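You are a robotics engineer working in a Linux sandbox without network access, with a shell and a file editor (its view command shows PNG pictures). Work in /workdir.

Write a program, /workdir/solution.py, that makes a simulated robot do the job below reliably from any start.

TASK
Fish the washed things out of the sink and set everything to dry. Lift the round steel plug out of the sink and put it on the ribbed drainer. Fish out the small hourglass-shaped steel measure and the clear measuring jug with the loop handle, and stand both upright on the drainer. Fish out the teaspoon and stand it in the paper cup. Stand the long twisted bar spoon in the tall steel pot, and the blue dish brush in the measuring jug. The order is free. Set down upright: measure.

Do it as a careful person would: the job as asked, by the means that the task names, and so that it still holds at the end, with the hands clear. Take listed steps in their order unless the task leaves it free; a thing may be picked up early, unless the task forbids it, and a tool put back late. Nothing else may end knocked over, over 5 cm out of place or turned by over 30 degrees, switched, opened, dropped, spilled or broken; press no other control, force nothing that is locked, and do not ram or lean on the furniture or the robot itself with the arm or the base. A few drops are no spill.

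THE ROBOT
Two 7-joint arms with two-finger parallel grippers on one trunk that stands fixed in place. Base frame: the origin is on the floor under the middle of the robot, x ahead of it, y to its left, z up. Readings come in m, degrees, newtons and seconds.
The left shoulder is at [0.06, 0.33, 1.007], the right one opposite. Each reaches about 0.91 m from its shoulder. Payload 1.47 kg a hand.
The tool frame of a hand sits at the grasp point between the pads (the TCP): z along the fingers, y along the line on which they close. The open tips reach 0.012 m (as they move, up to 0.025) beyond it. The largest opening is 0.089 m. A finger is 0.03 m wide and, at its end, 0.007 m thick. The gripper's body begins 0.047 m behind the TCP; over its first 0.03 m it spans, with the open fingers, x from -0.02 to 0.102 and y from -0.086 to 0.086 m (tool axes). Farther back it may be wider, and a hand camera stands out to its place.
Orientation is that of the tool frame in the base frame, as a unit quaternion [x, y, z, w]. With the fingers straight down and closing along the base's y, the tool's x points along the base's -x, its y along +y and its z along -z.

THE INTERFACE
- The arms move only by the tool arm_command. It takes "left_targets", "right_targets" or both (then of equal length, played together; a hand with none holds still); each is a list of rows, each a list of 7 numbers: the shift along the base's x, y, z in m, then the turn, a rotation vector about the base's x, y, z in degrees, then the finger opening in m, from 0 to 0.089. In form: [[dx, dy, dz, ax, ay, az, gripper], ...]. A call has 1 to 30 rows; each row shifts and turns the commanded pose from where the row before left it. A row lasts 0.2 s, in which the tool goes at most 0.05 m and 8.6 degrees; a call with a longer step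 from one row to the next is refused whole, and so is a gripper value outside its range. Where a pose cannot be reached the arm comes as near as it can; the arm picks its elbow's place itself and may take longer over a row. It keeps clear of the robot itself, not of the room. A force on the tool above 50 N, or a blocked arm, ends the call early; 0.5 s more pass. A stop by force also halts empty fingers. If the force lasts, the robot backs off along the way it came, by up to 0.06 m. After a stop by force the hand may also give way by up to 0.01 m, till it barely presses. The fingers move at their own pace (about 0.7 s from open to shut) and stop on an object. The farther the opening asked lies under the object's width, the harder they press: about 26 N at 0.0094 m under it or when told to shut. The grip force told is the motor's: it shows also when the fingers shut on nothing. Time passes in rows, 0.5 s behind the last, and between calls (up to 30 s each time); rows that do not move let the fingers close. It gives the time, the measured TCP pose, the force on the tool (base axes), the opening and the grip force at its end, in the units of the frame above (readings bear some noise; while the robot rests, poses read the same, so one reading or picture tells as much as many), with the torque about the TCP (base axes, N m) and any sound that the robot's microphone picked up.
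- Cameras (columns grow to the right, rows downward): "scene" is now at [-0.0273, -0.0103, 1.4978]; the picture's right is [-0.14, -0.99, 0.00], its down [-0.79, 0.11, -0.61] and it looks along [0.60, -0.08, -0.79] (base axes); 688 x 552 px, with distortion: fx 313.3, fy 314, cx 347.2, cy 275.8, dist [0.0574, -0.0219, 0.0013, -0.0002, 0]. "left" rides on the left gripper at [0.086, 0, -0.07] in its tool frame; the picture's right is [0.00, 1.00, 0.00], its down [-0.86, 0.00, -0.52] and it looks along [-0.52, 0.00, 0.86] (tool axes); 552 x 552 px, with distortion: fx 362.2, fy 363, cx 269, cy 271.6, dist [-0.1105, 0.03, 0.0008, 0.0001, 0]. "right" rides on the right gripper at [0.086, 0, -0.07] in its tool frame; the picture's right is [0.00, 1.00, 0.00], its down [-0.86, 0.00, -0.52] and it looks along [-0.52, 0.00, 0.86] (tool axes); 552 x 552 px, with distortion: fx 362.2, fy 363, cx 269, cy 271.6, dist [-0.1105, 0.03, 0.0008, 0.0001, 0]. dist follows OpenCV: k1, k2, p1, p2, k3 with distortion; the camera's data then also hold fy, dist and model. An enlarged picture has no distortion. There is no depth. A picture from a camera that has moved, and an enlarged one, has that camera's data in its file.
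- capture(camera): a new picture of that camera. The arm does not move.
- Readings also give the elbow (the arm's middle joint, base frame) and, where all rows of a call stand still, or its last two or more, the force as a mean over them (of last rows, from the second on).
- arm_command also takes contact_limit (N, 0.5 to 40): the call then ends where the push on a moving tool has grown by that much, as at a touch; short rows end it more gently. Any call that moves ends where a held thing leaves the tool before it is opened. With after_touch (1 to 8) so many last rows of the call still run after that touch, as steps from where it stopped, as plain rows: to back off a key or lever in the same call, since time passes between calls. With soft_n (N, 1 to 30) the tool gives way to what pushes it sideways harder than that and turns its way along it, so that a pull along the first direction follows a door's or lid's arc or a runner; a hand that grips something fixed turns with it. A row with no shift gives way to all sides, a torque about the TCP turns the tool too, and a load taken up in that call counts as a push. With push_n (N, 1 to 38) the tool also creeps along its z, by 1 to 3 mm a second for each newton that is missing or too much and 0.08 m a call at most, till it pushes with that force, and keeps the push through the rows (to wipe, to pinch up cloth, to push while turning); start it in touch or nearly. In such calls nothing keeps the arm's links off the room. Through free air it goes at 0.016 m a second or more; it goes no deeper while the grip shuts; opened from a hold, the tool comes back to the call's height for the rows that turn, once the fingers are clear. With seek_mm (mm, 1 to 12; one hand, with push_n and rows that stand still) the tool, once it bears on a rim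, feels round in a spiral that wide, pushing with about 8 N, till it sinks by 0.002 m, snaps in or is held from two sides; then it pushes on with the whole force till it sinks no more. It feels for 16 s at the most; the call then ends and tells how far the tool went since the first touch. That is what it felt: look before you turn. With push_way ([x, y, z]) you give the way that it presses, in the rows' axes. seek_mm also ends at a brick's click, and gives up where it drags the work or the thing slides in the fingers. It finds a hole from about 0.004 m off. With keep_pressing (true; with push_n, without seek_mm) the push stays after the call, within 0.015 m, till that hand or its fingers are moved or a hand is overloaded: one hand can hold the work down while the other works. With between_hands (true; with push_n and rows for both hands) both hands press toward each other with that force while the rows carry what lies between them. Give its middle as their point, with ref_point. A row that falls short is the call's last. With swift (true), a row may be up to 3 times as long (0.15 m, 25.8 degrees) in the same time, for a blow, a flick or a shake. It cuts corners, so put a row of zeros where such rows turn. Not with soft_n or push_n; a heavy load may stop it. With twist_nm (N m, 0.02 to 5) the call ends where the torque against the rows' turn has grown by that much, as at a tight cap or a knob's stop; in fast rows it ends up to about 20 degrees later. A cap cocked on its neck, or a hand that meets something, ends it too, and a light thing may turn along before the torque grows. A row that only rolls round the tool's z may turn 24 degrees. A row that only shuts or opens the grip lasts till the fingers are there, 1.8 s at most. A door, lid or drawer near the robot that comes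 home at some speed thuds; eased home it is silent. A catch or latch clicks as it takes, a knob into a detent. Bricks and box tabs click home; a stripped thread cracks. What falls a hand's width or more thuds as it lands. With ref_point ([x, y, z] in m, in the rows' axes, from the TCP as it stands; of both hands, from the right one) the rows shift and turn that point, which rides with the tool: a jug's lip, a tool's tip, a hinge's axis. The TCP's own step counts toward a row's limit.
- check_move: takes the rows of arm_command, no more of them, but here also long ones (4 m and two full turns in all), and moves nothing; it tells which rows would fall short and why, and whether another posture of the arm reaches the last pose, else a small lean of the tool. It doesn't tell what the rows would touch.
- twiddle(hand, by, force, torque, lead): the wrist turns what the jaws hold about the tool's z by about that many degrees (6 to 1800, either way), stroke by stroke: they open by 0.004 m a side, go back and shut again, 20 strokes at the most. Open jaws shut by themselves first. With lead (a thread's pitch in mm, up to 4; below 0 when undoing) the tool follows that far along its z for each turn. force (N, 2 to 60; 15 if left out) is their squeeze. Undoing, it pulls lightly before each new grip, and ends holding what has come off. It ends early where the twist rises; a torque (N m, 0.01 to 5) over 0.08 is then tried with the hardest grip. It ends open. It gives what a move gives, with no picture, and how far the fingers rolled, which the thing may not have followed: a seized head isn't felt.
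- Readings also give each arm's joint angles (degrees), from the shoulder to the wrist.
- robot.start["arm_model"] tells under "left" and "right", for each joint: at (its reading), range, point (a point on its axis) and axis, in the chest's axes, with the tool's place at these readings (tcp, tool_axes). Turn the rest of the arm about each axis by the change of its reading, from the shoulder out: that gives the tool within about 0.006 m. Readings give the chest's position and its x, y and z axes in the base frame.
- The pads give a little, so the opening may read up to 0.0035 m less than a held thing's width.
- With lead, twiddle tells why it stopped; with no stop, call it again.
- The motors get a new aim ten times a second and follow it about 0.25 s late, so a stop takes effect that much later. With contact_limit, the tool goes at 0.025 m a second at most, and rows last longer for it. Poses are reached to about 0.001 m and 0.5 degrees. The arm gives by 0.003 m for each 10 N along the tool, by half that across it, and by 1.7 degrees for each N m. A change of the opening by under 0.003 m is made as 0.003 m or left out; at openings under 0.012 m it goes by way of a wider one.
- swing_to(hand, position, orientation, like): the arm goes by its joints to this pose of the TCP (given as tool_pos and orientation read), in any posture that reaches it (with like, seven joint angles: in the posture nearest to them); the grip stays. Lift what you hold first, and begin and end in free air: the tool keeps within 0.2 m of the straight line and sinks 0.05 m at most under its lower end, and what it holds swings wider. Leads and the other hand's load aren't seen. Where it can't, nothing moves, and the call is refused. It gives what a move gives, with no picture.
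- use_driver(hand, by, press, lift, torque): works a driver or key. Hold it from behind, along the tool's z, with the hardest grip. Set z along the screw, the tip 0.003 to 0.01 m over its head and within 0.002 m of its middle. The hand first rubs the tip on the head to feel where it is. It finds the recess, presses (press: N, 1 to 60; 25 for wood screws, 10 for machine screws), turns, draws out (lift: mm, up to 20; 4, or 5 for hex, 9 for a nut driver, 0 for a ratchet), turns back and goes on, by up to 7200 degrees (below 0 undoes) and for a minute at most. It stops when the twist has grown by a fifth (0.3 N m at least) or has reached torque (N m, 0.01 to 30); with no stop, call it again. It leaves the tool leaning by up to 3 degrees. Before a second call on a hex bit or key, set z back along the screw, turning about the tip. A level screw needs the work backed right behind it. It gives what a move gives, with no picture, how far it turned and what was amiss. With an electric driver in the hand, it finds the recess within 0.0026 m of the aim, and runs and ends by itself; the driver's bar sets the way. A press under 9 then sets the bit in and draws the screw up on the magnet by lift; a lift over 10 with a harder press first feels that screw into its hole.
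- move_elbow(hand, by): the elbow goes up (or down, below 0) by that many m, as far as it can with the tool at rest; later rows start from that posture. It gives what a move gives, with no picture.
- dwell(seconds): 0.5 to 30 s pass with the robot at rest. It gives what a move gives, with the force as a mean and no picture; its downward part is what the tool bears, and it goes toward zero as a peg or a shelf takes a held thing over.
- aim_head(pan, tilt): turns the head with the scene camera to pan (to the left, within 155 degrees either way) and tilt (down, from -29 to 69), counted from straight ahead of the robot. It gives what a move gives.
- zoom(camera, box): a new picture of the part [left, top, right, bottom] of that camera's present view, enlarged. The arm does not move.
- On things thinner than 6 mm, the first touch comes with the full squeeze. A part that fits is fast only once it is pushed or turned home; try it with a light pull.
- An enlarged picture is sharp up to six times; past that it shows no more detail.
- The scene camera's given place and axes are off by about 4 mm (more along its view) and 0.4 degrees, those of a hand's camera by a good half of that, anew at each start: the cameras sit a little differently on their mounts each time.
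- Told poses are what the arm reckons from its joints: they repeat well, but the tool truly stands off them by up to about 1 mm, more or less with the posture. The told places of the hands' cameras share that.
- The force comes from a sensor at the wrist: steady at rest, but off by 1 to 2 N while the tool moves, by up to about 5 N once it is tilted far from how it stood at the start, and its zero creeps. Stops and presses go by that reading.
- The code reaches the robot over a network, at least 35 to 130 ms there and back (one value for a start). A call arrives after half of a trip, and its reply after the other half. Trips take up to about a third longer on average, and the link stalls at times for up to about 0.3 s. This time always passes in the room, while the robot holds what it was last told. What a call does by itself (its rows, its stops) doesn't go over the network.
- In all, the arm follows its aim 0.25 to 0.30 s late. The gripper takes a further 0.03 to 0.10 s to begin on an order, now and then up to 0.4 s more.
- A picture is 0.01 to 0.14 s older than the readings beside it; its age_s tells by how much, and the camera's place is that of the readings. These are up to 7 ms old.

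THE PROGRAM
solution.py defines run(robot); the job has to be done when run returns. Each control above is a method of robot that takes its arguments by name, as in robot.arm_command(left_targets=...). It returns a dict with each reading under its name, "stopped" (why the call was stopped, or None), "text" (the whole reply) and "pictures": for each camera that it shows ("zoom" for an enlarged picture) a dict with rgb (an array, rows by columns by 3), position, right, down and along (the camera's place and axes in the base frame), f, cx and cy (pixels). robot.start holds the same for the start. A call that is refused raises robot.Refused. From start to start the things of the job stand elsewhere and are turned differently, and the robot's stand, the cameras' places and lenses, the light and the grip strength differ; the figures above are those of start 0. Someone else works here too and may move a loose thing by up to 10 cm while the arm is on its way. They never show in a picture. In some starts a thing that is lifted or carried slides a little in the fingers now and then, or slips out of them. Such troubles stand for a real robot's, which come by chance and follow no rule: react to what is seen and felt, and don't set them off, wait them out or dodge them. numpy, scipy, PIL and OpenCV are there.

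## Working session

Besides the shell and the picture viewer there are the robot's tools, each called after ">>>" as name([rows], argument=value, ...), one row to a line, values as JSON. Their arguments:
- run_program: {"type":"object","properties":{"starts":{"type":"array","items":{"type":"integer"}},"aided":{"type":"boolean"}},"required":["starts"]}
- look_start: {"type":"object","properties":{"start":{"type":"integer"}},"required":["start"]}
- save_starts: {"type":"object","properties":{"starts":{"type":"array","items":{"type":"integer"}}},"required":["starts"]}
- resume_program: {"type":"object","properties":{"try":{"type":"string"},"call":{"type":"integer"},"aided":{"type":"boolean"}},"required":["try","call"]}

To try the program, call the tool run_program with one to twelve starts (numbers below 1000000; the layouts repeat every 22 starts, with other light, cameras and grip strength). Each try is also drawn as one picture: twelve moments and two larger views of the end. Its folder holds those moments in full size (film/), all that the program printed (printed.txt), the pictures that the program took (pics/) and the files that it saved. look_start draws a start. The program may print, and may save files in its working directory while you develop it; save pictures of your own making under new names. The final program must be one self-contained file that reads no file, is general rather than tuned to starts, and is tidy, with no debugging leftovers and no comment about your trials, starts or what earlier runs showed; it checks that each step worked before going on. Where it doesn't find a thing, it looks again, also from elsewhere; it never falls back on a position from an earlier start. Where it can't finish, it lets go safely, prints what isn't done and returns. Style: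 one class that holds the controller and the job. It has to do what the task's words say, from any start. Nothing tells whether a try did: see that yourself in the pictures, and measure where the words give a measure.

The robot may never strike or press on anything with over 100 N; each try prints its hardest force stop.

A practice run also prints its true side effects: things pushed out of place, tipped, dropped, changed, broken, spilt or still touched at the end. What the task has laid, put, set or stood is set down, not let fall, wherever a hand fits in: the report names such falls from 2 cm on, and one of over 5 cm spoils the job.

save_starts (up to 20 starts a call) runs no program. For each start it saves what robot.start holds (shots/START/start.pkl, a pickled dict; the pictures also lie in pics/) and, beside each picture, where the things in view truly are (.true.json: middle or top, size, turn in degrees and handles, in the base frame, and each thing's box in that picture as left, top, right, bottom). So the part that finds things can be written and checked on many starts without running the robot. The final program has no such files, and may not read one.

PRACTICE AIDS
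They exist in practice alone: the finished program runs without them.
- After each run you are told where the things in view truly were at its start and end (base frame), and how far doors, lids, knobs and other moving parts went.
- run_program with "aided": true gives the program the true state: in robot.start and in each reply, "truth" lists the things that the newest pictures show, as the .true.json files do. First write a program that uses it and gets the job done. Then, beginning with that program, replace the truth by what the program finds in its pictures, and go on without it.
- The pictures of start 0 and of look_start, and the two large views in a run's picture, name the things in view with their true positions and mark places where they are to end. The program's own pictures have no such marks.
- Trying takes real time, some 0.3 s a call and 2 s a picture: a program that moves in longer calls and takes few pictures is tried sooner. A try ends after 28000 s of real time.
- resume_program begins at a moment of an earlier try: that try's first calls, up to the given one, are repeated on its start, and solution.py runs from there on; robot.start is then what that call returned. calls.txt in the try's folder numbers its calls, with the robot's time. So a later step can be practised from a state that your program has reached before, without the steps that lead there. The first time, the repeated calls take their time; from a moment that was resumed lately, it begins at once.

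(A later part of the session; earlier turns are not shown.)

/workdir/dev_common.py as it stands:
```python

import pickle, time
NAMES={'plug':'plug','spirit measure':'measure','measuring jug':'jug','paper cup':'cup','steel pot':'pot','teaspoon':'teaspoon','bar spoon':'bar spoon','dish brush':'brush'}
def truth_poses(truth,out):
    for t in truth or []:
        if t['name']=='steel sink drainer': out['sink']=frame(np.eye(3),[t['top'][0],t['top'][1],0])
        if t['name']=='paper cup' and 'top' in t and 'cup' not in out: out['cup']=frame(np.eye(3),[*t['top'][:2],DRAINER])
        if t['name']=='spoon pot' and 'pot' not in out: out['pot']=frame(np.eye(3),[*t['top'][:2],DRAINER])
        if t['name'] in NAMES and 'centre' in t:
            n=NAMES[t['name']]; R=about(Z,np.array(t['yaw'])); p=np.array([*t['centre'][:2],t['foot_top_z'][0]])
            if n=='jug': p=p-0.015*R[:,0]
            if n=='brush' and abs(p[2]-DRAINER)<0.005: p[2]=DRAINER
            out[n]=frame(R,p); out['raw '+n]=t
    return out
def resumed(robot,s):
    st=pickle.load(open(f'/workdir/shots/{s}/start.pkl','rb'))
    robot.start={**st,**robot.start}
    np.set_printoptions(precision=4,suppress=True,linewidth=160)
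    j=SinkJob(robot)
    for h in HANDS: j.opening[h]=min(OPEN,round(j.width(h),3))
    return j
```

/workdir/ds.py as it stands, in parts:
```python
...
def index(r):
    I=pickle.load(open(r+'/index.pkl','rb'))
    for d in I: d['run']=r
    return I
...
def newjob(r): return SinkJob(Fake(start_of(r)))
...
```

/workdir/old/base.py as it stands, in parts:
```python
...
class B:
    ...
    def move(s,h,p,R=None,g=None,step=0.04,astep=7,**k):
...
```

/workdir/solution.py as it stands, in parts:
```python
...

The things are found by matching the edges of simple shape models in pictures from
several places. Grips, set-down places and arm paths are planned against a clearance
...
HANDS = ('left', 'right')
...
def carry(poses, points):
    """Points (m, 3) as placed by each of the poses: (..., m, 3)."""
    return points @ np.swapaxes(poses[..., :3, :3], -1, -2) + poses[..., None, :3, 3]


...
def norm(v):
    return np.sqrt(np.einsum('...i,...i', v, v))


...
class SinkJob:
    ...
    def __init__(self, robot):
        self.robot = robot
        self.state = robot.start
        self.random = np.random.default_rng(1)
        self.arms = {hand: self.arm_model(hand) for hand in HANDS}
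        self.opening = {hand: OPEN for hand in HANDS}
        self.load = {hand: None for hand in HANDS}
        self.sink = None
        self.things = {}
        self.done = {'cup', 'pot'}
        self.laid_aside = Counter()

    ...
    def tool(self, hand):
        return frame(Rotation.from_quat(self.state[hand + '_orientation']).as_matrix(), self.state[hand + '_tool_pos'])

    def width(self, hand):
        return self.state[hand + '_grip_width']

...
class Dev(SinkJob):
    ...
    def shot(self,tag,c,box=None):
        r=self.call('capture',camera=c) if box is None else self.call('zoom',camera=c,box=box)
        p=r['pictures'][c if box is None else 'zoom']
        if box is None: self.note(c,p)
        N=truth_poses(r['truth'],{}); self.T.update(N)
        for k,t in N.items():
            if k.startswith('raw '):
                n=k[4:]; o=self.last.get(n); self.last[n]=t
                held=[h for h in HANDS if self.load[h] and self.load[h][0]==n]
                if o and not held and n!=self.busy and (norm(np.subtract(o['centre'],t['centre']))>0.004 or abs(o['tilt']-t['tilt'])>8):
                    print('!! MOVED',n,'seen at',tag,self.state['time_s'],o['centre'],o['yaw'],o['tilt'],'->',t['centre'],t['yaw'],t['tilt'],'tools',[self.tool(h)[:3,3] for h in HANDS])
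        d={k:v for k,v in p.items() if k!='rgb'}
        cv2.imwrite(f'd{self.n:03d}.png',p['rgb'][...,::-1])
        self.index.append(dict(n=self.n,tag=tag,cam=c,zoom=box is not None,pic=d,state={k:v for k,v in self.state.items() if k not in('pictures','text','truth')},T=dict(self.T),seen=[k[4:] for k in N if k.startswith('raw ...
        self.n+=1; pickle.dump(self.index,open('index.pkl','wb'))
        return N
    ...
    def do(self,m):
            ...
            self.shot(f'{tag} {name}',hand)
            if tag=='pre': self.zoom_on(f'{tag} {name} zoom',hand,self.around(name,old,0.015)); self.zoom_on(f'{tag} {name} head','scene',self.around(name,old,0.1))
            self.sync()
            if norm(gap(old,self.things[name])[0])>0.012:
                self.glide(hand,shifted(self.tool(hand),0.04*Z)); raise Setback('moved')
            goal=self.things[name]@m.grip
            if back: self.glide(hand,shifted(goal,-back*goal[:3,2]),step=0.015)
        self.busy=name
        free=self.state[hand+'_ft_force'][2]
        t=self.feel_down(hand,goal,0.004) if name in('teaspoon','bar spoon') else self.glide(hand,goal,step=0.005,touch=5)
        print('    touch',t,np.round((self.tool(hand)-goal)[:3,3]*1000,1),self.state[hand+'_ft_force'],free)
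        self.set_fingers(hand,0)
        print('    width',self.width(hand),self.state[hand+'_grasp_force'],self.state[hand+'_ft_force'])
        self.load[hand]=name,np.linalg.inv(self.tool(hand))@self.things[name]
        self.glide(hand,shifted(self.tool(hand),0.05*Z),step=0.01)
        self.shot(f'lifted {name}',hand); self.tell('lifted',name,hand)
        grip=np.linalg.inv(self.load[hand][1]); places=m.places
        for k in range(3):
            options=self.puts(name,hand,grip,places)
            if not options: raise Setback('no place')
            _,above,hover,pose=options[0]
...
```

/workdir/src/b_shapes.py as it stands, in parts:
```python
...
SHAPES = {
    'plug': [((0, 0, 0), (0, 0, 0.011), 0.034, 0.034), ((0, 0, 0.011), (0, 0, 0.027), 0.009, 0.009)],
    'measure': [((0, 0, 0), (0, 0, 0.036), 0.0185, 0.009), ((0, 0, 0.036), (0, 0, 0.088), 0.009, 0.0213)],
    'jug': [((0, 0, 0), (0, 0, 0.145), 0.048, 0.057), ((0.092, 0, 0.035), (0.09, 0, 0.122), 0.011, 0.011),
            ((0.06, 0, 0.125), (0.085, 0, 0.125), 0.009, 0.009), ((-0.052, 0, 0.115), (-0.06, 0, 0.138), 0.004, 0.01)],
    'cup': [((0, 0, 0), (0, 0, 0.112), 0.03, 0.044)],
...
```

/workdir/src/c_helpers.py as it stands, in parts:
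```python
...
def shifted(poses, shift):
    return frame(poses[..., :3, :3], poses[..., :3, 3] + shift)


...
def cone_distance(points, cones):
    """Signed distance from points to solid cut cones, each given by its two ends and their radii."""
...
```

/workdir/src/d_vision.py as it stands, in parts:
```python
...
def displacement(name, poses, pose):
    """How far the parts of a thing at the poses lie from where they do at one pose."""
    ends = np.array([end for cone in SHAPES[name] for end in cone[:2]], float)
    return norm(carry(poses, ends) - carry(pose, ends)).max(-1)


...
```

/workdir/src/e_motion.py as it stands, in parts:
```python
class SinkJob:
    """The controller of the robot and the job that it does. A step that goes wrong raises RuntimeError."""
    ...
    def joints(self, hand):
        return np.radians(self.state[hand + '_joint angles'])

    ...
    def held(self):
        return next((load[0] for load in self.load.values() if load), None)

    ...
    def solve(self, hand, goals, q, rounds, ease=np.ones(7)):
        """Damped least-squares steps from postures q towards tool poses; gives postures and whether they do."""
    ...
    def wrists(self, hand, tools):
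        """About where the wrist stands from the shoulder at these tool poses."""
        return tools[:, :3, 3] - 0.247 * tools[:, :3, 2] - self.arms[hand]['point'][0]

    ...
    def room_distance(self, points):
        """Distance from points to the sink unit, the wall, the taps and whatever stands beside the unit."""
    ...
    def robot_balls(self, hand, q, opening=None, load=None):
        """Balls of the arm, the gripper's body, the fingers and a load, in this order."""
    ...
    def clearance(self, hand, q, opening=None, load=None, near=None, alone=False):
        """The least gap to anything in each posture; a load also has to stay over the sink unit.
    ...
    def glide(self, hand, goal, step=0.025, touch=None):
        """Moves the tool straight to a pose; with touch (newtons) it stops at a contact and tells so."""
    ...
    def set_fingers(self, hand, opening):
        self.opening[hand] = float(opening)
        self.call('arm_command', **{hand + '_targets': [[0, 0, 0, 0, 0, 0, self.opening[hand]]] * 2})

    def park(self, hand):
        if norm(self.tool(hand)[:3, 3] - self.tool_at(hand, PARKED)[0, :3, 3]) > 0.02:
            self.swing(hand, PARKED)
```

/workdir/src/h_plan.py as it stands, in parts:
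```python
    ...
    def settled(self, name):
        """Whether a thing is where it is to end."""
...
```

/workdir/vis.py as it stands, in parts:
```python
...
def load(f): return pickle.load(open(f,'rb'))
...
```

```bash
cd /workdir; cat > dev.py <<'EOF'
import traceback
CEN={'jug':[0.015,0,0.0725],'measure':[0,0,0.044],'plug':[0,0,0.0135],'teaspoon':[0,0,0.007],'bar spoon':[0,0,0.0035],'brush':[0,0,0.0195],'cup':[0,0,0.056],'pot':[0,0,0.065]}
_follow=follow
def follow(views,name,believed,spread,random,pivot=None):
    p,s=_follow(views,name,believed,spread,random,pivot)
    DEV.log(f'      follow {name} {"held" if pivot is not None else ""} n{len(views)} s {s:.2f} shift {displacement(name,p,believed)*1000:.1f} err {DEV.err(name,p)} was {DEV.err(name,believed)}'); return p,s
class Dev(SinkJob):
    def setup(self):
        global DEV; DEV=self
        self.T={}; self.last={}; self.when={}; self.n=0; self.index=[]; self.t0=time.time(); self.busy=None; self.phase=''; self.f=open('log.txt','w'); self.seq=[]
        pickle.dump(self.robot.start,open('start.pkl','wb')); self.note(self.robot.start)
    def log(self,*a): print(f"{self.state['time_s']:6.1f}",*a,file=self.f,flush=True)
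    def say(self,*a): self.log(*a); print(f"{self.state['time_s']:.0f}s",*a)
    def err(self,n,P):
        t=self.last.get(n)
        if not t: return '-'
        return f"{np.round((carry(P,np.array([CEN[n]]))[0]-t['centre'])*1000).astype(int)}{'' if self.when[n]>=self.n-2 else '(old)'} tilt {np.degrees(np.arccos(np.clip(P[2,2],-1,1))):.0f}/{t['tilt']:.0f}"
    def note(self,r):
        N=truth_poses(r.get('truth'),{}); self.T.update(N)
        for k,t in N.items():
            if k.startswith('raw '):
                n=k[4:]; o=self.last.get(n); self.last[n]=t; self.when[n]=self.n
                if o and n not in (self.busy,self.held()) and (norm(np.subtract(o['centre'],t['centre']))>0.006 or abs(o['tilt']-t['tilt'])>12):
                    self.say('!! MOVED',n,'in',self.phase,o['centre'],o['yaw'],o['tilt'],'->',t['centre'],t['yaw'],t['tilt'])
        return N
    def call(self,control,**a):
        r=super().call(control,**a)
        if control=='zoom':
            N=self.note(r); p=r['pictures']['zoom']; cv2.imwrite(f'd{self.n:03d}.png',p['rgb'][...,::-1])
            self.index.append(dict(n=self.n,tag=self.phase,cam=a['camera'],zoom=True,pic={k:v for k,v in p.items() if k!='rgb'},state={k:v for k,v in self.state.items() if k not in('pictures','text','truth','arm_model')},T=dict(self.T),seen=[k[4:] for k in N if k.startswith('raw ')],things=dict(self.things),load=dict(self.load),opening=dict(self.opening),unsure=set(self.unsure),sink=self.sink,head=self.head,mounts=dict(self.mounts)))
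            self.log(f'    pic {self.n} {a["camera"]}'); self.n+=1; pickle.dump(self.index,open('index.pkl','wb'))
        elif r.get('stopped') or r.get('sound'): self.log('    stop',control,r.get('stopped'),r.get('sound'),[r[h+'_ft_force'] for h in HANDS])
        return r
    def locate(self,views):
        u=set(self.unsure); super().locate(views)
        for n in u: self.log('   locate',n,'MISSING' if n in self.unsure else self.err(n,self.things[n]),'settled' if self.settled(n) else '', self.last.get(n) if n in self.unsure else '')
        if not self.unsure and not self.held(): self.busy=None
    def sightings(self,name,views):
        f=super().sightings(name,views); self.log('      sight',name,views[0].level,len(views),'%.2f'%max([s for s,_ in f]+[0])); return f
    def standing(self,name,views):
        s,p=super().standing(name,views); self.log(f'      standing {name} n{len(views)} s {s:.2f} err {self.err(name,p)}'); return s,p
    def search(self): self.phase='search'; self.log('== search',self.unsure); self.seq.append('S'); super().search()
    def next_move(self,names):
        t=time.time(); m=super().next_move(names); self.log('== plan',m.name,m.aim,m.hand,round(m.cost,1),'%.0fs'%(time.time()-t),'real',round(time.time()-self.t0)); self.seq.append(f'{m.name[:3]}:{m.aim[0]}{(m.hand or "-")[0]}'); return m
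    def reach(self,move,opening):
        self.phase='reach '+move.name; self.busy=None; super().reach(move,opening); self.busy=move.name
        self.log('   reached',np.round((self.tool(move.hand)-self.things[move.name]@move.grip)[:3,3]*1000,1),'tool tilt %.0f'%np.degrees(np.arccos(-self.tool(move.hand)[2,2])))
    def holds(self,hand,name): self.log('   width',name,self.width(hand),self.state[hand+'_grasp_force']); return super().holds(hand,name)
    def put(self,hand): self.phase='put '+self.held(); self.log('== put',self.held()); super().put(hand); self.busy=None
    def short_of(self,hand,goal):
        d=super().short_of(hand,goal); self.log('   short',np.round((self.tool(hand)-goal)[:3,3]*1000,1),'w',self.width(hand)); return d
    def swing(self,hand,goal):
        t=self.state['time_s']; super().swing(hand,goal); self.log(f"    swing {hand} {self.state['time_s']-t:.1f}s to",self.tool(hand)[:3,3].round(3))
    def inspect_load(self,hand,views):
        s=super().inspect_load(hand,views)
        if s>0.008: self.say('!! slid',self.held(),round(s*1000),self.err(self.held(),self.tool(hand)@self.load[hand][1]))
        return s
    def attempt(self,action,*a):
        try: return action(*a)
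        except RuntimeError as e:
            self.say('!! setback',self.phase,':',str(e)[:150]); self.log('   tools',[self.tool(h)[:3,3].round(3) for h in HANDS],[self.width(h) for h in HANDS],self.state.get('sound')); return None
def run(robot):
    np.set_printoptions(precision=3,suppress=True,linewidth=200)
    j=Dev(robot); j.setup()
    try: j.run()
    except Exception: j.say(traceback.format_exc()[-900:])
    j.say(' '.join(j.seq),'real',round(time.time()-j.t0))
EOF
cat > build.sh <<'EOF'
#!/bin/sh
# build.sh dev | final
cd /workdir
if [ "$1" = final ]; then cat src/[a-j]_*.py > solution.py; else cat src/[a-j]_*.py dev_common.py ${2:-dev.py} > solution.py; fi
python -m py_compile solution.py && wc -l solution.py
EOF
chmod +x build.sh; ./build.sh dev; python -m pyflakes solution.py 2>&1 | head
```

```text
1526 solution.py
python3.13: No module named pyflakes
```

>>> run_program(starts=[19,20,21], aided=true)

```text
start 19: the program ran to its end; ended at 429 s after 280 calls; force stops 0; side effects: none; picture: runs/015_start19/film.png
truly, at the start (base frame, m): plug middle [0.586, -0.253, 0.63], turned 90.0 degrees; steel sink drainer top [0.581, 0.27, 0.895], turned -90.0 degrees; spirit measure middle [0.619, -0.071, 0.661], turned -179.0 degrees; bar spoon middle [0.471, 0.392, 0.899], turned -175.0 degrees; teaspoon middle [0.462, -0.272, 0.624], turned 64.0 degrees; paper cup top [0.569, 0.293, 0.9], turned -180.0 degrees; measuring jug middle [0.54, -0.435, 0.689], turned 179.0 degrees; dish brush middle [0.743, 0.419, 0.915], turned 110.0 degrees; jug top [0.554, -0.435, 0.621], turned 179.0 degrees; paper cup middle [0.569, 0.293, 0.951], turned -180.0 degrees; steel pot middle [0.619, 0.083, 0.96], turned -79.0 degrees
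truly, at the end (base frame, m): plug middle [0.757, 0.345, 0.908], turned 119.0 degrees; steel sink drainer top [0.581, 0.27, 0.895], turned -90.0 degrees; spirit measure middle [0.732, 0.196, 0.939], turned 77.0 degrees; bar spoon middle [0.65, 0.065, 1.026], turned 151.0 degrees; teaspoon middle [0.566, 0.309, 0.964], turned -93.0 degrees; paper cup top [0.569, 0.293, 0.9], turned -180.0 degrees; measuring jug middle [0.435, 0.164, 0.967], turned -90.0 degrees; dish brush middle [0.444, 0.209, 1.014], turned -113.0 degrees; jug top [0.435, 0.179, 0.899], turned -90.0 degrees
truly, parts that move: steel sink cold tap head turns from 0 (shut) to 85 (open) degrees: 0 at the start, 0 to 0 on the way, 0 at the end; spray bottle trigger turns from 0 (shut) to 20 (open) degrees: -0 at the start, -0 to -0 on the way, -0 at the end; steel sink hot tap head turns from 0 (shut) to 85 (open) degrees: 0 at the start, 0 to 0 on the way, 0 at the end
185s !! setback reach plug : the left arm stopped: stopped in row 6 (left hand): the arm was blocked (forearm on something outside); the commanded pose is now the measured one
194s !! MOVED jug in reach plug [0.43, 0.157, 0.967] -91.0 0 -> [0.435, 0.164, 0.967] -90.0 0
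194s !! MOVED brush in reach plug [0.44, 0.202, 1.015] -114.0 65 -> [0.444, 0.209, 1.014] -113.0 64
198s !! setback reach plug : the left arm stopped: stopped in row 8 (left hand): the arm was blocked (forearm on something outside); the commanded pose is now the measured one
241s !! setback reach plug : the grip missed the plug
390s !! setback put teaspoon : not where expected: brush, jug
everything is set to dry
429s S jug:er mea:el bru:el plu:el plu:el S plu:el S plu:el bar:el tea:er S real 1032

start 20: the program ran to its end; ended at 703 s after 430 calls; force stops 0; side effects: none; picture: runs/015_start20/film.png
truly, at the start (base frame, m): plug middle [0.59, -0.284, 0.63], turned 45.0 degrees; steel sink drainer top [0.581, 0.22, 0.895], turned -90.0 degrees; spirit measure middle [0.421, -0.088, 0.661], turned 66.0 degrees; bar spoon middle [0.365, 0.157, 0.899], turned 84.0 degrees; teaspoon middle [0.462, -0.204, 0.624], turned 51.0 degrees; paper cup top [0.602, 0.233, 0.9], turned 173.0 degrees; measuring jug middle [0.522, -0.448, 0.689], turned 167.0 degrees; dish brush middle [0.533, 0.44, 0.915], turned 4.0 degrees; jug top [0.536, -0.451, 0.621], turned 167.0 degrees; steel pot middle [0.471, 0.018, 0.96], turned 64.0 degrees
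truly, at the end (base frame, m): plug middle [0.456, 0.195, 0.908], turned 96.0 degrees; steel sink drainer top [0.581, 0.22, 0.895], turned -90.0 degrees; spirit measure middle [0.757, 0.32, 0.939], turned -95.0 degrees; bar spoon middle [0.502, 0.0, 1.025], turned 149.0 degrees; spoon pot top [0.471, 0.018, 0.899], turned 64.0 degrees; teaspoon middle [0.624, 0.23, 0.966], turned 179.0 degrees; paper cup top [0.602, 0.233, 0.9], turned 173.0 degrees; measuring jug middle [0.691, 0.087, 0.967], turned -39.0 degrees; dish brush middle [0.661, 0.062, 1.012], turned 58.0 degrees; jug top [0.68, 0.096, 0.899], turned -39.0 degrees
truly, parts that move: steel sink cold tap head turns from 0 (shut) to 85 (open) degrees: 0 at the start, 0 to 0 on the way, 0 at the end; steel sink hot tap head turns from 0 (shut) to 85 (open) degrees: 0 at the start, 0 to 0 on the way, 0 at the end; spray bottle trigger turns from 0 (shut) to 20 (open) degrees: -0 at the start, -0 to -0 on the way, -0 at the end
63s !! slid jug 9 [1 1 1] tilt 0/0
77s !! setback put jug : not where expected: brush, jug
197s !! setback reach teaspoon : the grip missed the teaspoon
250s !! setback put teaspoon : not where expected: cup
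289s !! setback put teaspoon : not where expected: teaspoon
not to be found: teaspoon
428s !! setback put brush : not where expected: brush
542s !! setback reach bar spoon : the left arm stopped: stopped in row 6 (left hand): the held thing left the tool; the commanded pose is now the measured one
590s !! slid bar spoon 10 [ 0 -2  2] tilt 70/70
628s !! setback put bar spoon : not where expected: brush, teaspoon
everything is set to dry
703s S jug:er S mea:el plu:er tea:el S tea:er S S bru:el S bar:el S bar:el S real 1590

start 21: the program ran to its end; ended at 585 s after 348 calls; force stops 0; side effects: none; picture: runs/015_start21/film.png
truly, at the start (base frame, m): plug middle [0.536, -0.303, 0.63], turned 90.0 degrees; steel sink drainer top [0.531, 0.22, 0.895], turned -90.0 degrees; spirit measure middle [0.464, -0.148, 0.661], turned 66.0 degrees; bar spoon middle [0.31, 0.15, 0.899], turned 90.0 degrees; spoon pot top [0.582, 0.092, 0.899], turned 158.0 degrees; teaspoon middle [0.662, -0.22, 0.624], turned 24.0 degrees; paper cup top [0.402, 0.359, 0.9], turned -13.0 degrees; measuring jug middle [0.388, -0.47, 0.689], turned -68.0 degrees; dish brush middle [0.632, 0.259, 0.915], turned 155.0 degrees; jug top [0.383, -0.456, 0.621], turned -68.0 degrees; paper cup middle [0.402, 0.359, 0.951], turned -13.0 degrees; steel pot middle [0.582, 0.092, 0.96], turned 158.0 degrees
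truly, at the end (base frame, m): plug middle [0.357, 0.247, 0.908], turned 121.0 degrees; steel sink drainer top [0.531, 0.22, 0.895], turned -90.0 degrees; spirit measure middle [0.707, 0.373, 0.939], turned 109.0 degrees; bar spoon middle [0.554, 0.114, 1.026], turned -33.0 degrees; teaspoon middle [0.418, 0.367, 0.965], turned -151.0 degrees; paper cup top [0.402, 0.359, 0.9], turned -13.0 degrees; measuring jug middle [0.426, 0.134, 0.967], turned -124.0 degrees; dish brush middle [0.416, 0.119, 1.016], turned 61.0 degrees; jug top [0.434, 0.146, 0.899], turned -124.0 degrees; paper cup middle [0.402, 0.359, 0.951], turned -13.0 degrees
truly, parts that move: steel sink cold tap head turns from 0 (shut) to 85 (open) degrees: 0 at the start, 0 to 0 on the way, 0 at the end; steel sink hot tap head turns from 0 (shut) to 85 (open) degrees: 0 at the start, 0 to 0 on the way, 0 at the end
176s !! setback put teaspoon : not where expected: teaspoon
not to be found: teaspoon
364s !! setback put bar spoon : not where expected: bar spoon
not to be found: bar spoon
474s !! MOVED bar spoon in put plug [0.546, 0.095, 1.027] -5.0 78 -> [0.554, 0.114, 1.026] -33.0 62
494s !! setback put plug : not where expected: bar spoon, teaspoon
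not to be found: bar spoon, teaspoon
not done: teaspoon, bar spoon
585s S jug:er mea:el tea:er S bru:el bar:er S plu:er S real 1335
```

```bash
cd /workdir; grep -v "sight\|  pic " runs/015_start19/log.txt | cut -c1-190 | head -150
```

```text
   3.5     swing left 3.5s to [0.283 0.487 1.328]
   7.1     swing right 3.6s to [ 0.283 -0.486  1.329]
   8.3 == search {'plug', 'brush', 'teaspoon', 'measure', 'pot', 'bar spoon', 'cup', 'jug'}
  11.6     swing right 3.3s to [ 0.567 -0.169  1.012]
  14.4     swing right 2.8s to [ 0.567 -0.336  1.013]
  17.5     swing right 3.1s to [ 0.283 -0.486  1.328]
  19.3     swing left 1.8s to [0.458 0.373 1.266]
  21.0     swing left 1.7s to [0.458 0.168 1.266]
  21.0       standing teaspoon n3 s 0.43 err [ 78 587 335] tilt 101/0
  21.0       standing bar spoon n3 s 0.23 err [ 122 -330  142] tilt 85/0
  21.0       standing brush n3 s 0.29 err [-194 -824 -168] tilt 68/5
  21.0    locate plug [1 1 0] tilt 0/0  
  21.0    locate brush [ 3  2 -1] tilt 0/5  
  21.0    locate teaspoon [1 1 0] tilt 0/0  
  21.0    locate measure [1 1 0] tilt 0/0  
  21.0    locate pot [1 0 0] tilt 0/0 settled 
  21.0    locate bar spoon [ 1  0 -1] tilt 0/0  
  21.0    locate cup [1 0 0] tilt 0/0 settled 
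  21.0    locate jug [-1  2  0] tilt 0/0  
  21.0 == plan jug end right 1.5 2s real 59
  36.4     swing left 15.4s to [0.284 0.486 1.328]
  40.9     swing right 3.1s to [ 0.556 -0.373  0.836]
  40.9       follow jug  n2 s 1.23 shift 0.5 err [-1  2  0] tilt 0/0 was [-1  2  0] tilt 0/0
  42.9       follow jug  n2 s 1.18 shift 1.3 err [-1  3  0] tilt 0/0 was [-1  2  0] tilt 0/0
  45.6    reached [-1.  -0.2 -0.7] tool tilt 4
  47.0    width jug 0.0061 27.6
  48.8 == put jug
  57.6     swing right 8.8s to [0.378 0.17  1.083]
  57.6    width jug 0.0061 27.5
  57.6       follow jug held n2 s 0.50 shift 2.7 err [2 1 2] tilt 0/1 was [-1  1  1] tilt 0/1
  66.0     swing left 8.4s to [0.196 0.143 1.144]
  77.7     swing left 11.7s to [0.283 0.486 1.328]
  77.7       follow jug held n3 s 0.60 shift 3.1 err [2 0 0] tilt 0/1 was [-1  1  0] tilt 0/1
  84.8     stop arm_command stopped in row 9 (right hand): the force on the tool changed by as much as was asked; the commanded pose now lies on the row's line, as far along as the tool got 
  84.8    short [-0.2  0.4  1.3] w 0.0061
  88.0       follow jug  n2 s 0.62 shift 2.6 err [1 1 0] tilt 0/0 was [ 2 -1  0] tilt 0/0
  88.0 == plan measure end left 1.5 2s real 226
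  94.2     swing right 6.2s to [ 0.283 -0.486  1.329]
 102.0     swing left 6.6s to [ 0.61  -0.088  0.787]
 102.0       follow measure  n2 s 0.94 shift 1.1 err [2 1 0] tilt 0/0 was [1 1 0] tilt 0/0
 104.7       follow measure  n2 s 0.83 shift 0.4 err [2 0 0] tilt 0/0 was [2 1 0] tilt 0/0
 107.4    reached [ 0.2  0.9 -0.4] tool tilt 15
 109.3    width measure 0.0423 28.0
 111.2 == put measure
 122.3     swing left 11.1s to [0.734 0.194 1.037]
 122.3    width measure 0.0423 27.6
 122.3       follow measure held n2 s 0.67 shift 0.9 err [ 0 -1  1] tilt 0/0 was [ 0 -1  0] tilt 0/0
 129.6     stop arm_command stopped in row 10 (left hand): the force on the tool changed by as much as was asked; the commanded pose now lies on the row's line, as far along as the tool got 
 129.6    short [0.  0.1 0.2] w 0.0423
 133.2       follow measure  n2 s 0.98 shift 0.3 err [0 0 0] tilt 0/0 was [0 0 0] tilt 0/0
 133.2 == plan brush end left 1.9 2s real 318
 142.8     swing left 5.6s to [0.754 0.345 1.014]
 142.8       follow measure  n2 s 0.55 shift 1.3 err [1 1 0] tilt 0/0 was [0 0 0] tilt 0/0
 142.8       follow brush  n2 s 0.71 shift 2.6 err [ 2  1 -1] tilt 0/5 was [ 3  2 -1] tilt 0/5
 144.8       follow brush  n2 s 0.71 shift 1.7 err [ 3  1 -1] tilt 0/5 was [ 2  1 -1] tilt 0/5
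 147.5    reached [-0.8  0.2 -1.2] tool tilt 10
 148.9    width brush 0.0252 27.8
 150.7 == put brush
 158.9     swing left 8.2s to [0.461 0.216 1.273]
 158.9    width brush 0.0252 27.5
 158.9       follow brush held n2 s 0.78 shift 4.3 err [-2 -1  2] tilt 66/66 was [-2  3  0] tilt 66/66
 158.9       follow jug  n2 s 0.51 shift 2.4 err [1 1 0] tilt 0/0 was [1 1 0] tilt 0/0
 170.9     stop arm_command stopped in row 9 (left hand): the force on the tool changed by as much as was asked; the commanded pose now lies on the row's line, as far along as the tool got N
 170.9    short [ 0.6 -0.2 -0.9] w 0.0252
 174.4       follow jug  n2 s 0.56 shift 1.3 err [0 0 0] tilt 0/0 was [1 1 0] tilt 0/0
 174.4       standing brush n2 s 0.79 err [-1 -2  2] tilt 65/65
 174.4 == plan plug end left 3.3 1s real 415
 182.4     swing left 5.2s to [ 0.547 -0.228  0.735]
 182.4       follow plug  n2 s 0.93 shift 1.0 err [1 0 0] tilt 0/0 was [1 1 0] tilt 0/0
 185.4     stop arm_command stopped in row 6 (left hand): the arm was blocked (forearm on something outside); the commanded pose is now the measured one None [[-0.2, -0.4, -0.3], [-0.3, 0.2,
 185.4 !! setback reach plug : the left arm stopped: stopped in row 6 (left hand): the arm was blocked (forearm on something outside); the commanded pose is now the measured one
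 185.4    tools [array([ 0.574, -0.24 ,  0.741]), array([ 0.284, -0.486,  1.328])] [0.0499, 0.0209] None
 190.8 == plan plug end left 3.3 1s real 446
 193.8     swing left 1.3s to [ 0.546 -0.23   0.736]
 193.8 !! MOVED jug in reach plug [0.43, 0.157, 0.967] -91.0 0 -> [0.435, 0.164, 0.967] -90.0 0
 193.8 !! MOVED brush in reach plug [0.44, 0.202, 1.015] -114.0 65 -> [0.444, 0.209, 1.014] -113.0 64
 193.8       follow plug  n2 s 0.94 shift 0.4 err [1 1 0] tilt 0/0 was [1 0 0] tilt 0/0
 195.9       follow plug  n2 s 0.92 shift 0.9 err [1 0 0] tilt 0/0 was [1 1 0] tilt 0/0
 198.5     stop arm_command stopped in row 8 (left hand): the arm was blocked (forearm on something outside); the commanded pose is now the measured one None [[-0.1, 0.1, 0.1], [-0.2, 0.2, 0
 198.5 !! setback reach plug : the left arm stopped: stopped in row 8 (left hand): the arm was blocked (forearm on something outside); the commanded pose is now the measured one
 198.5    tools [array([ 0.584, -0.253,  0.668]), array([ 0.283, -0.486,  1.328])] [0.0499, 0.0209] None
 206.0 == search {'plug'}
 213.1     swing left 7.1s to [0.283 0.486 1.328]
 219.1     swing right 4.1s to [ 0.567 -0.17   1.012]
 221.6     swing right 2.5s to [ 0.546 -0.365  1.004]
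 221.6    locate plug [1 1 0] tilt 0/0  
 221.6 == plan plug end left 3.3 1s real 511
 225.6     swing right 4.0s to [ 0.284 -0.486  1.328]
 233.6     swing left 6.2s to [ 0.548 -0.228  0.735]
 233.6       follow plug  n2 s 0.98 shift 1.2 err [2 0 0] tilt 0/0 was [1 1 0] tilt 0/0
 235.6       follow plug  n2 s 0.89 shift 0.2 err [1 0 0] tilt 0/0 was [2 0 0] tilt 0/0
 237.8    reached [-6.6  0.  21.8] tool tilt 30
 239.2    width plug 0.0 22.4
 240.6 !! setback reach plug : the grip missed the plug
 240.6    tools [array([ 0.58 , -0.254,  0.681]), array([ 0.284, -0.486,  1.328])] [0.0505, 0.0887] None
 247.5 == search {'plug'}
 252.4     swing left 4.9s to [0.283 0.486 1.329]
 256.0     swing right 3.6s to [ 0.567 -0.169  1.012]
 258.4     swing right 2.4s to [ 0.546 -0.365  1.005]
 258.4    locate plug [1 1 0] tilt 0/0  
 258.4 == plan plug end left 3.3 1s real 588
 262.5     swing right 4.1s to [ 0.284 -0.486  1.328]
 269.3     swing left 5.8s to [ 0.547 -0.228  0.736]
 269.3       follow plug  n2 s 0.93 shift 0.8 err [1 1 0] tilt 0/0 was [1 1 0] tilt 0/0
 271.4       follow plug  n2 s 0.90 shift 0.6 err [1 0 0] tilt 0/0 was [1 1 0] tilt 0/0
 274.0    reached [ 1.1  1.4 -0.4] tool tilt 30
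 275.4    width plug 0.0209 27.9
 277.2 == put plug
 283.2     swing left 6.0s to [0.756 0.347 0.994]
 283.2    width plug 0.0209 27.9
 283.2       follow plug held n2 s 0.53 shift 5.0 err [1 2 5] tilt 0/0 was [1 1 0] tilt 0/0
 287.5     swing right 4.3s to [0.709 0.11  1.146]
 291.4     swing right 3.9s to [ 0.285 -0.486  1.328]
 291.4       follow plug held n3 s 0.52 shift 5.6 err [0 2 5] tilt 2/0 was [1 1 0] tilt 0/0
 298.3     stop arm_command stopped in row 4 (left hand): the force on the tool changed by as much as was asked; the commanded pose now lies on the row's line, as far along as the tool got N
 298.3    short [ 0.9 -0.3  5.5] w 0.0209
 301.5       follow plug  n2 s 0.73 shift 0.7 err [0 0 0] tilt 0/0 was [0 1 0] tilt 0/0
 301.5 == plan bar spoon end left 1.0 1s real 696
 307.1     swing left 2.8s to [0.494 0.394 1.008]
 307.1       follow jug  n2 s 0.68 shift 12.0 err [1 1 0] tilt 0/0 was [-5 -7  0] tilt 0/0
 307.1       follow bar spoon  n2 s 0.80 shift 0.5 err [ 1  0 -1] tilt 0/0 was [ 1  0 -1] tilt 0/0
 310.3       follow bar spoon  n2 s 0.72 shift 0.8 err [ 0  0 -1] tilt 0/0 was [ 1  0 -1] tilt 0/0
 315.2     stop arm_command stopped in row 10 (left hand): the force on the tool changed by as much as was asked; the commanded pose now lies on the row's line, as far along as the tool got 
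 315.2    short [ 0.5 -0.1  0.4] w 0.0319
 315.2    reached [ 0.5 -0.1  0.4] tool tilt 18
 316.6    width bar spoon 0.0041 25.5
 318.4 == put bar spoon
 327.4     swing left 9.0s to [0.664 0.028 1.239]
 327.4    width bar spoon 0.0041 26.2
 327.4       follow bar spoon held n2 s 0.61 shift 2.8 err [1 2 1] tilt 90/90 was [0 0 1] tilt 90/90
 334.4     swing right 7.0s to [0.425 0.154 1.362]
 339.6     swing right 5.2s to [ 0.284 -0.487  1.328]
 339.6       follow bar spoon held n3 s 0.65 shift 2.3 err [0 2 0] tilt 91/90 was [0 1 1] tilt 90/90
 339.6       follow jug  n3 s 0.55 shift 6.4 err [-2 -1  0] tilt 0/0 was [-5 -7  0] tilt 0/0
 339.6       follow pot  n3 s 0.95 shift 1.4 err [0 1 0] tilt 0/0 was [1 0 0] tilt 0/0
 353.8     stop arm_command stopped in row 14 (left hand): the force on the tool changed by as much as was asked; the commanded pose now lies on the row's line, as far along as the tool got 
 353.8    short [ 0.3  0.2 -4.2] w 0.0043
 357.0       follow pot  n2 s 1.14 shift 0.9 err [0 1 0] tilt 0/0 was [0 1 0] tilt 0/0
 357.0       standing bar spoon n2 s 0.67 err [-2  0  2] tilt 96/77
 357.0 == plan teaspoon end right 5.7 1s real 854
 364.8     swing left 7.8s to [0.283 0.486 1.328]
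 371.1     swing right 4.9s to [ 0.455 -0.313  0.733]
 371.1       follow teaspoon  n2 s 0.62 shift 1.8 err [1 2 0] tilt 0/0 was [1 1 0] tilt 0/0
 372.9       follow teaspoon  n2 s 0.66 shift 1.2 err [2 2 0] tilt 0/0 was [1 2 0] tilt 0/0
 377.4     stop arm_command stopped in row 9 (right hand): the force on the tool changed by as much as was asked; the commanded pose now lies on the row's line, as far along as the tool got 
 377.4    short [-0.2 -0.6  0.5] w 0.0316
 377.4    reached [-0.2 -0.6  0.5] tool tilt 7
 378.8    width teaspoon 0.0081 27.8
 380.7 == put teaspoon
 390.2     swing right 9.5s to [0.567 0.304 1.168]
```

View /workdir/runs/015_start19/film.png

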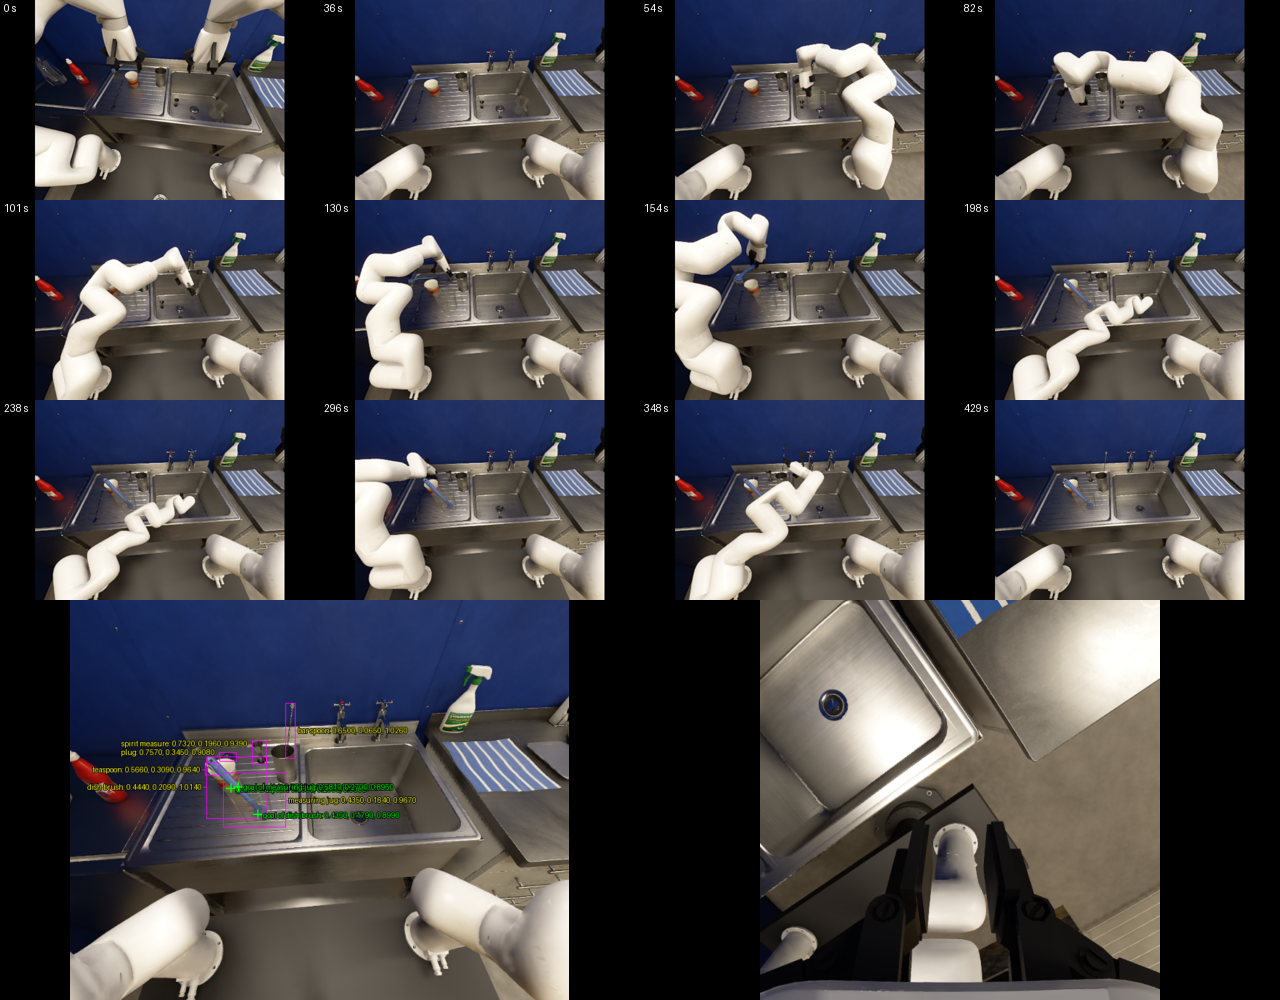

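```bash
cd /workdir; sed -n 108,128p runs/015_start19/calls.txt | cut -c1-260; python - <<'EOF'
from ds import *
I=index('/workdir/runs/015_start19'); j=newjob('/workdir/runs/015_start19')
for d in I:
    if 'reach plug' in d['tag'] and d['cam']=='left':
        j.state={**j.state,**d['state']}; j.sink=d['sink']; j.things=d['things']; q=j.joints('left')
        print(d['n'],d['state']['time_s'],np.degrees(q).round(0),d['state']['left_elbow'],j.tool('left')[:3,3],j.clearance('left',q,0.05,near='plug'))
print(np.degrees(j.arms['left']['range']))
EOF
```

```text
108 179.1 s swing_to
109 181.4 s swing_to
110 182.4 s swing_to
111 182.4 s zoom
112 182.6 s zoom
113 185.4 s arm_command
114 187.0 s dwell
115 188.8 s arm_command
116 190.8 s arm_command
117 192.5 s arm_command
118 193.8 s swing_to
119 193.9 s zoom
120 194.0 s zoom
121 195.9 s arm_command
122 196.0 s zoom
123 196.1 s zoom
124 198.5 s arm_command
125 200.1 s dwell
126 204.0 s arm_command
127 206.0 s arm_command
128 208.7 s swing_to
32 182.4 [ 56.  57.  -9.  82. -16.  14.  38.] [0.219, 0.1061, 1.122] [ 0.547 -0.228  0.735] [0.017]
34 193.8 [ 56.  57.  -9.  81. -16.  14.  38.] [0.2191, 0.106, 1.121] [ 0.546 -0.23   0.736] [0.016]
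36 195.9 [ 60.  72. -15.  62. -12.  24.  51.] [0.219, 0.082, 1.0499] [ 0.569 -0.246  0.688] [0.028]
41 233.6 [ 57.  58. -10.  81. -15.  14.  37.] [0.218, 0.105, 1.121] [ 0.548 -0.228  0.735] [0.016]
43 235.6 [ 61.  72. -16.  61. -10.  25.  51.] [0.217, 0.081, 1.0479] [ 0.569 -0.248  0.69 ] [0.027]
48 269.3 [ 56.  57.  -9.  81. -17.  14.  38.] [0.22, 0.107, 1.122] [ 0.547 -0.228  0.736] [0.017]
50 271.4 [ 60.  73. -16.  60. -12.  26.  53.] [0.218, 0.0812, 1.046] [ 0.569 -0.248  0.689] [0.027]
[[-175. -116. -175.   -3. -175.  -95. -175.]
 [ 175.  118.  175.  181.  175.  178.  175.]]
```

```bash
cd /workdir; python - <<'EOF'
from ds import *
I=index('/workdir/runs/015_start19'); j=newjob('/workdir/runs/015_start19')
for d in I:
    if d['n'] in (32,36,43,50):
        j.state={**j.state,**d['state']}; j.sink=d['sink']; j.things=d['things']; q=j.joints('left')
        P,r=j.robot_balls('left',q,0.05); P=P[0]
        print(d['n'],'wrist',norm(j.wrists('left',j.tool('left')[None])),'room',(j.room_distance(P)-r)[4:24].round(3))
        for n,pose in j.things.items():
            dd=cone_distance((P-pose[:3,3])@pose[:3,:3],SHAPES[n])-r
            if dd.min()<0.08: print('   ',n,dd.argmin(),dd.min().round(3),P[dd.argmin()])
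        print('  ',[ (k,v) for k,v in d['T'].items() if k in('raw jug',)][0][1]['centre'], j.things['jug'][:3,3])
EOF
ls runs/015_start19 runs/015_start19/film runs/015_start19/pics | grep -v "^d0" | head -50
```

```text
32 wrist [0.627] room [0.197 0.181 0.179 0.173 0.169 0.166 0.174 0.153 0.125 0.095 0.076 0.061 0.043 0.039 0.05  0.017 0.05  0.078 0.086 0.1  ]
    jug 15 0.068 [ 0.399 -0.039  1.004]
    plug 43 0.079 [ 0.533 -0.253  0.715]
   [0.43, 0.157, 0.967] [0.431 0.172 0.895]
36 wrist [0.675] room [0.191 0.163 0.145 0.121 0.1   0.101 0.111 0.091 0.067 0.041 0.03  0.047 0.056 0.076 0.059 0.028 0.061 0.077 0.097 0.113]
    jug 9 0.061 [0.267 0.115 1.065]
    plug 43 0.03 [ 0.561 -0.275  0.668]
    teaspoon 45 0.079 [ 0.554 -0.276  0.679]
   [0.435, 0.164, 0.967] [0.431 0.172 0.895]
43 wrist [0.677] room [0.191 0.163 0.145 0.121 0.099 0.101 0.11  0.09  0.066 0.04  0.029 0.048 0.058 0.078 0.058 0.027 0.06  0.077 0.096 0.112]
    jug 9 0.063 [0.265 0.113 1.064]
    plug 42 0.031 [ 0.578 -0.219  0.669]
   [0.435, 0.164, 0.967] [0.431 0.172 0.895]
50 wrist [0.679] room [0.191 0.162 0.144 0.119 0.097 0.098 0.108 0.09  0.066 0.04  0.029 0.048 0.061 0.081 0.058 0.027 0.059 0.076 0.095 0.111]
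    jug 9 0.062 [0.266 0.113 1.062]
    plug 43 0.031 [ 0.562 -0.276  0.668]
   [0.435, 0.164, 0.967] [0.431 0.172 0.895]
runs/015_start19:
calls.txt
film
film.png
index.pkl
log.txt
pics
printed.txt
solution.py
start.pkl

runs/015_start19/film:
00_0s.png
01_36s.png
02_54s.png
03_82s.png
04_101s.png
05_130s.png
06_154s.png
07_198s.png
08_238s.png
09_296s.png
10_348s.png
11_429s.png

runs/015_start19/pics:
000_left.json
000_left.png
000_right.json
000_right.png
000_scene.json
000_scene.png
005_zoom.json
005_zoom.png
006_zoom.json
006_zoom.png
009_zoom.json
009_zoom.png
012_zoom.json
012_zoom.png
015_zoom.json
015_zoom.png
017_zoom.json
017_zoom.png
020_zoom.json
020_zoom.png
026_zoom.json
026_zoom.png
027_zoom.json
027_zoom.png
```

```bash
cd /workdir; cat > e11.py <<'EOF'
def run(robot):
    np.set_printoptions(precision=3,suppress=True,linewidth=200)
    j=SinkJob(robot); I=pickle.load(open('/workdir/runs/015_start19/index.pkl','rb'))
    for h in HANDS: j.park(h)
    d=I[20]; j.sink=d['sink']; j.things=I[8]['things']; h='left'
    q0=np.radians(I[32]['state']['left_joint angles']); j.set_fingers(h,0.05)
    for k in range(5):
        j.swing(h,q0); T=j.tool(h); goal=shifted(T,0.08*T[:3,2]); row=[*map(float,0.01*T[:3,2]),0,0,0,0.05]
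        print('from',np.degrees(j.joints(h)).round(0))
        if k==0:
            print(j.call('check_move',left_targets=[row]*9)['text'])
            for i in range(8):
                q,_=j.solve(h,shifted(j.tool(h),0.01*T[:3,2])[None],j.joints(h)[None],3)
                r=j.call('arm_command',left_targets=[row]); print(r['time_s'],np.degrees(j.joints(h)).round(1),'pred',np.degrees(q[0]).round(1),r['stopped'])
        else:
            t=j.state['time_s']
            try: j.glide(h,shifted(T,0.055*T[:3,2]),step=0.015)
            except RuntimeError as e: print(e)
            print(round(j.state['time_s']-t,1),np.degrees(j.joints(h)).round(1),j.tool(h)[:3,3]); t=j.state['time_s']
            try: j.glide(h,goal,step=0.005,touch=5)
            except RuntimeError as e: print(e)
            print(round(j.state['time_s']-t,1),np.degrees(j.joints(h)).round(1),(j.tool(h)-goal)[:3,3],j.state['text'][:300] if norm((j.tool(h)-goal)[:3,3])>0.003 else '')
        t=j.state['time_s']
        try: j.glide(h,T,step=0.015)
        except RuntimeError as e: print(e)
        print('back',round(j.state['time_s']-t,1),np.degrees(j.joints(h)).round(1))
EOF
./build.sh dev e11.py; cat runs/015_start19/pics/111_zoom.json | head -30
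```

```text
1485 solution.pycat: runs/015_start19/pics/111_zoom.json: No such file or directory
```

>>> run_program(starts=[19], aided=true)

```text
start 19: the program ran to its end; ended at 47 s after 33 calls; force stops 0; side effects: none; picture: runs/016_start19/film.png
truly, at the start (base frame, m): plug middle [0.586, -0.253, 0.63], turned 90.0 degrees; steel sink drainer top [0.581, 0.27, 0.895], turned -90.0 degrees; spirit measure middle [0.619, -0.071, 0.661], turned -179.0 degrees; bar spoon middle [0.471, 0.392, 0.899], turned -175.0 degrees; teaspoon middle [0.462, -0.272, 0.624], turned 64.0 degrees; paper cup top [0.569, 0.293, 0.9], turned -180.0 degrees; measuring jug middle [0.54, -0.435, 0.689], turned 179.0 degrees; dish brush middle [0.743, 0.419, 0.915], turned 110.0 degrees; jug top [0.554, -0.435, 0.621], turned 179.0 degrees; paper cup middle [0.569, 0.293, 0.951], turned -180.0 degrees; steel pot middle [0.619, 0.083, 0.96], turned -79.0 degrees
truly, at the end (base frame, m): plug middle [0.586, -0.253, 0.63], turned 90.0 degrees; steel sink drainer top [0.581, 0.27, 0.895], turned -90.0 degrees; spirit measure middle [0.619, -0.071, 0.661], turned -179.0 degrees; bar spoon middle [0.471, 0.392, 0.899], turned -175.0 degrees; teaspoon middle [0.462, -0.272, 0.624], turned 64.0 degrees; paper cup top [0.569, 0.293, 0.9], turned -180.0 degrees; measuring jug middle [0.54, -0.435, 0.689], turned 179.0 degrees; dish brush middle [0.743, 0.419, 0.915], turned 110.0 degrees; jug top [0.554, -0.435, 0.621], turned 179.0 degrees; steel pot middle [0.619, 0.083, 0.96], turned -79.0 degrees
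truly, parts that move: steel sink hot tap head turns from 0 (shut) to 85 (open) degrees: 0 at the start, 0 to 0 on the way, 0 at the end; steel sink cold tap head turns from 0 (shut) to 85 (open) degrees: 0 at the start, 0 to 0 on the way, 0 at the end
from [ 56.  57.  -9.  82. -16.  14.  38.]
every row is in reach
15.5 [ 55.9  59.1  -8.9  79.6 -15.6  14.2  37.6] pred [ 56.   59.2  -9.   79.3 -15.7  14.2  37.7] None
16.3 [ 55.4  61.1  -8.7  77.3 -15.5  14.4  37.4] pred [ 55.4  61.2  -8.6  77.2 -15.4  14.5  37.2] None
17.1 [ 55.1  63.2  -8.4  74.9 -15.3  14.7  37.1] pred [ 55.   63.2  -8.4  74.9 -15.3  14.7  37.1] None
18.0 [ 54.6  65.4  -8.2  72.2 -15.1  15.2  36.8] pred [ 54.6  65.4  -8.1  72.3 -15.1  15.   36.8] None
19.0 [ 54.1  67.7  -7.9  69.3 -14.8  15.7  36.4] pred [ 54.1  67.7  -7.8  69.3 -14.9  15.6  36.4] None
19.8 [ 53.6  70.2  -7.6  66.  -14.6  16.5  36. ] pred [ 53.7  70.1  -7.6  66.3 -14.6  16.3  36. ] None
20.8 [ 53.2  72.6  -7.3  62.9 -14.4  17.2  35.6] pred [ 53.2  72.7  -7.2  62.7 -14.4  17.2  35.5] None
21.7 [ 52.8  75.1  -7.   59.4 -14.1  18.1  35.2] pred [ 52.7  75.2  -7.   59.3 -14.2  18.   35.1] None
back 1.8 [ 56.4  57.2  -9.2  81.8 -15.6  13.9  37.6]
from [ 56.  57.  -9.  82. -16.  14.  38.]
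1.4 [ 54.   69.   -7.9  67.7 -14.5  16.   36.1] [ 0.571 -0.241  0.688]
1.7 [ 52.8  75.2  -7.1  59.3 -13.9  18.1  35. ] [ 0. -0.  0.] 
back 1.7 [ 56.7  56.9  -9.5  82.2 -15.3  13.8  37.7]
from [ 56.  57.  -9.  82. -15.  14.  38.]
1.4 [ 54.1  68.9  -8.   67.8 -14.2  16.   35.9] [ 0.571 -0.241  0.688]
1.8 [ 52.9  75.4  -7.3  59.1 -13.6  18.1  34.9] [-0.    -0.    -0.001] 
back 1.8 [ 56.6  57.1  -9.5  82.  -15.   13.8  37.2]
from [ 57.  57. -10.  82. -15.  14.  37.]
1.4 [ 54.1  69.1  -8.1  67.5 -13.9  16.1  35.7] [ 0.572 -0.241  0.688]
1.8 [ 53.   75.   -7.5  59.9 -13.4  17.7  34.9] [-0.  0.  0.] 
back 1.8 [ 56.8  57.1  -9.7  82.2 -14.8  13.6  37.2]
from [ 57.  57. -10.  82. -15.  14.  37.]
1.5 [ 54.3  69.   -8.2  67.6 -13.7  16.1  35.6] [ 0.571 -0.242  0.688]
1.6 [ 53.1  75.2  -7.5  59.4 -13.1  18.1  34.6] [ 0.  0. -0.] 
back 2.0 [ 56.9  57.2  -9.7  81.7 -14.5  14.   37. ]
```

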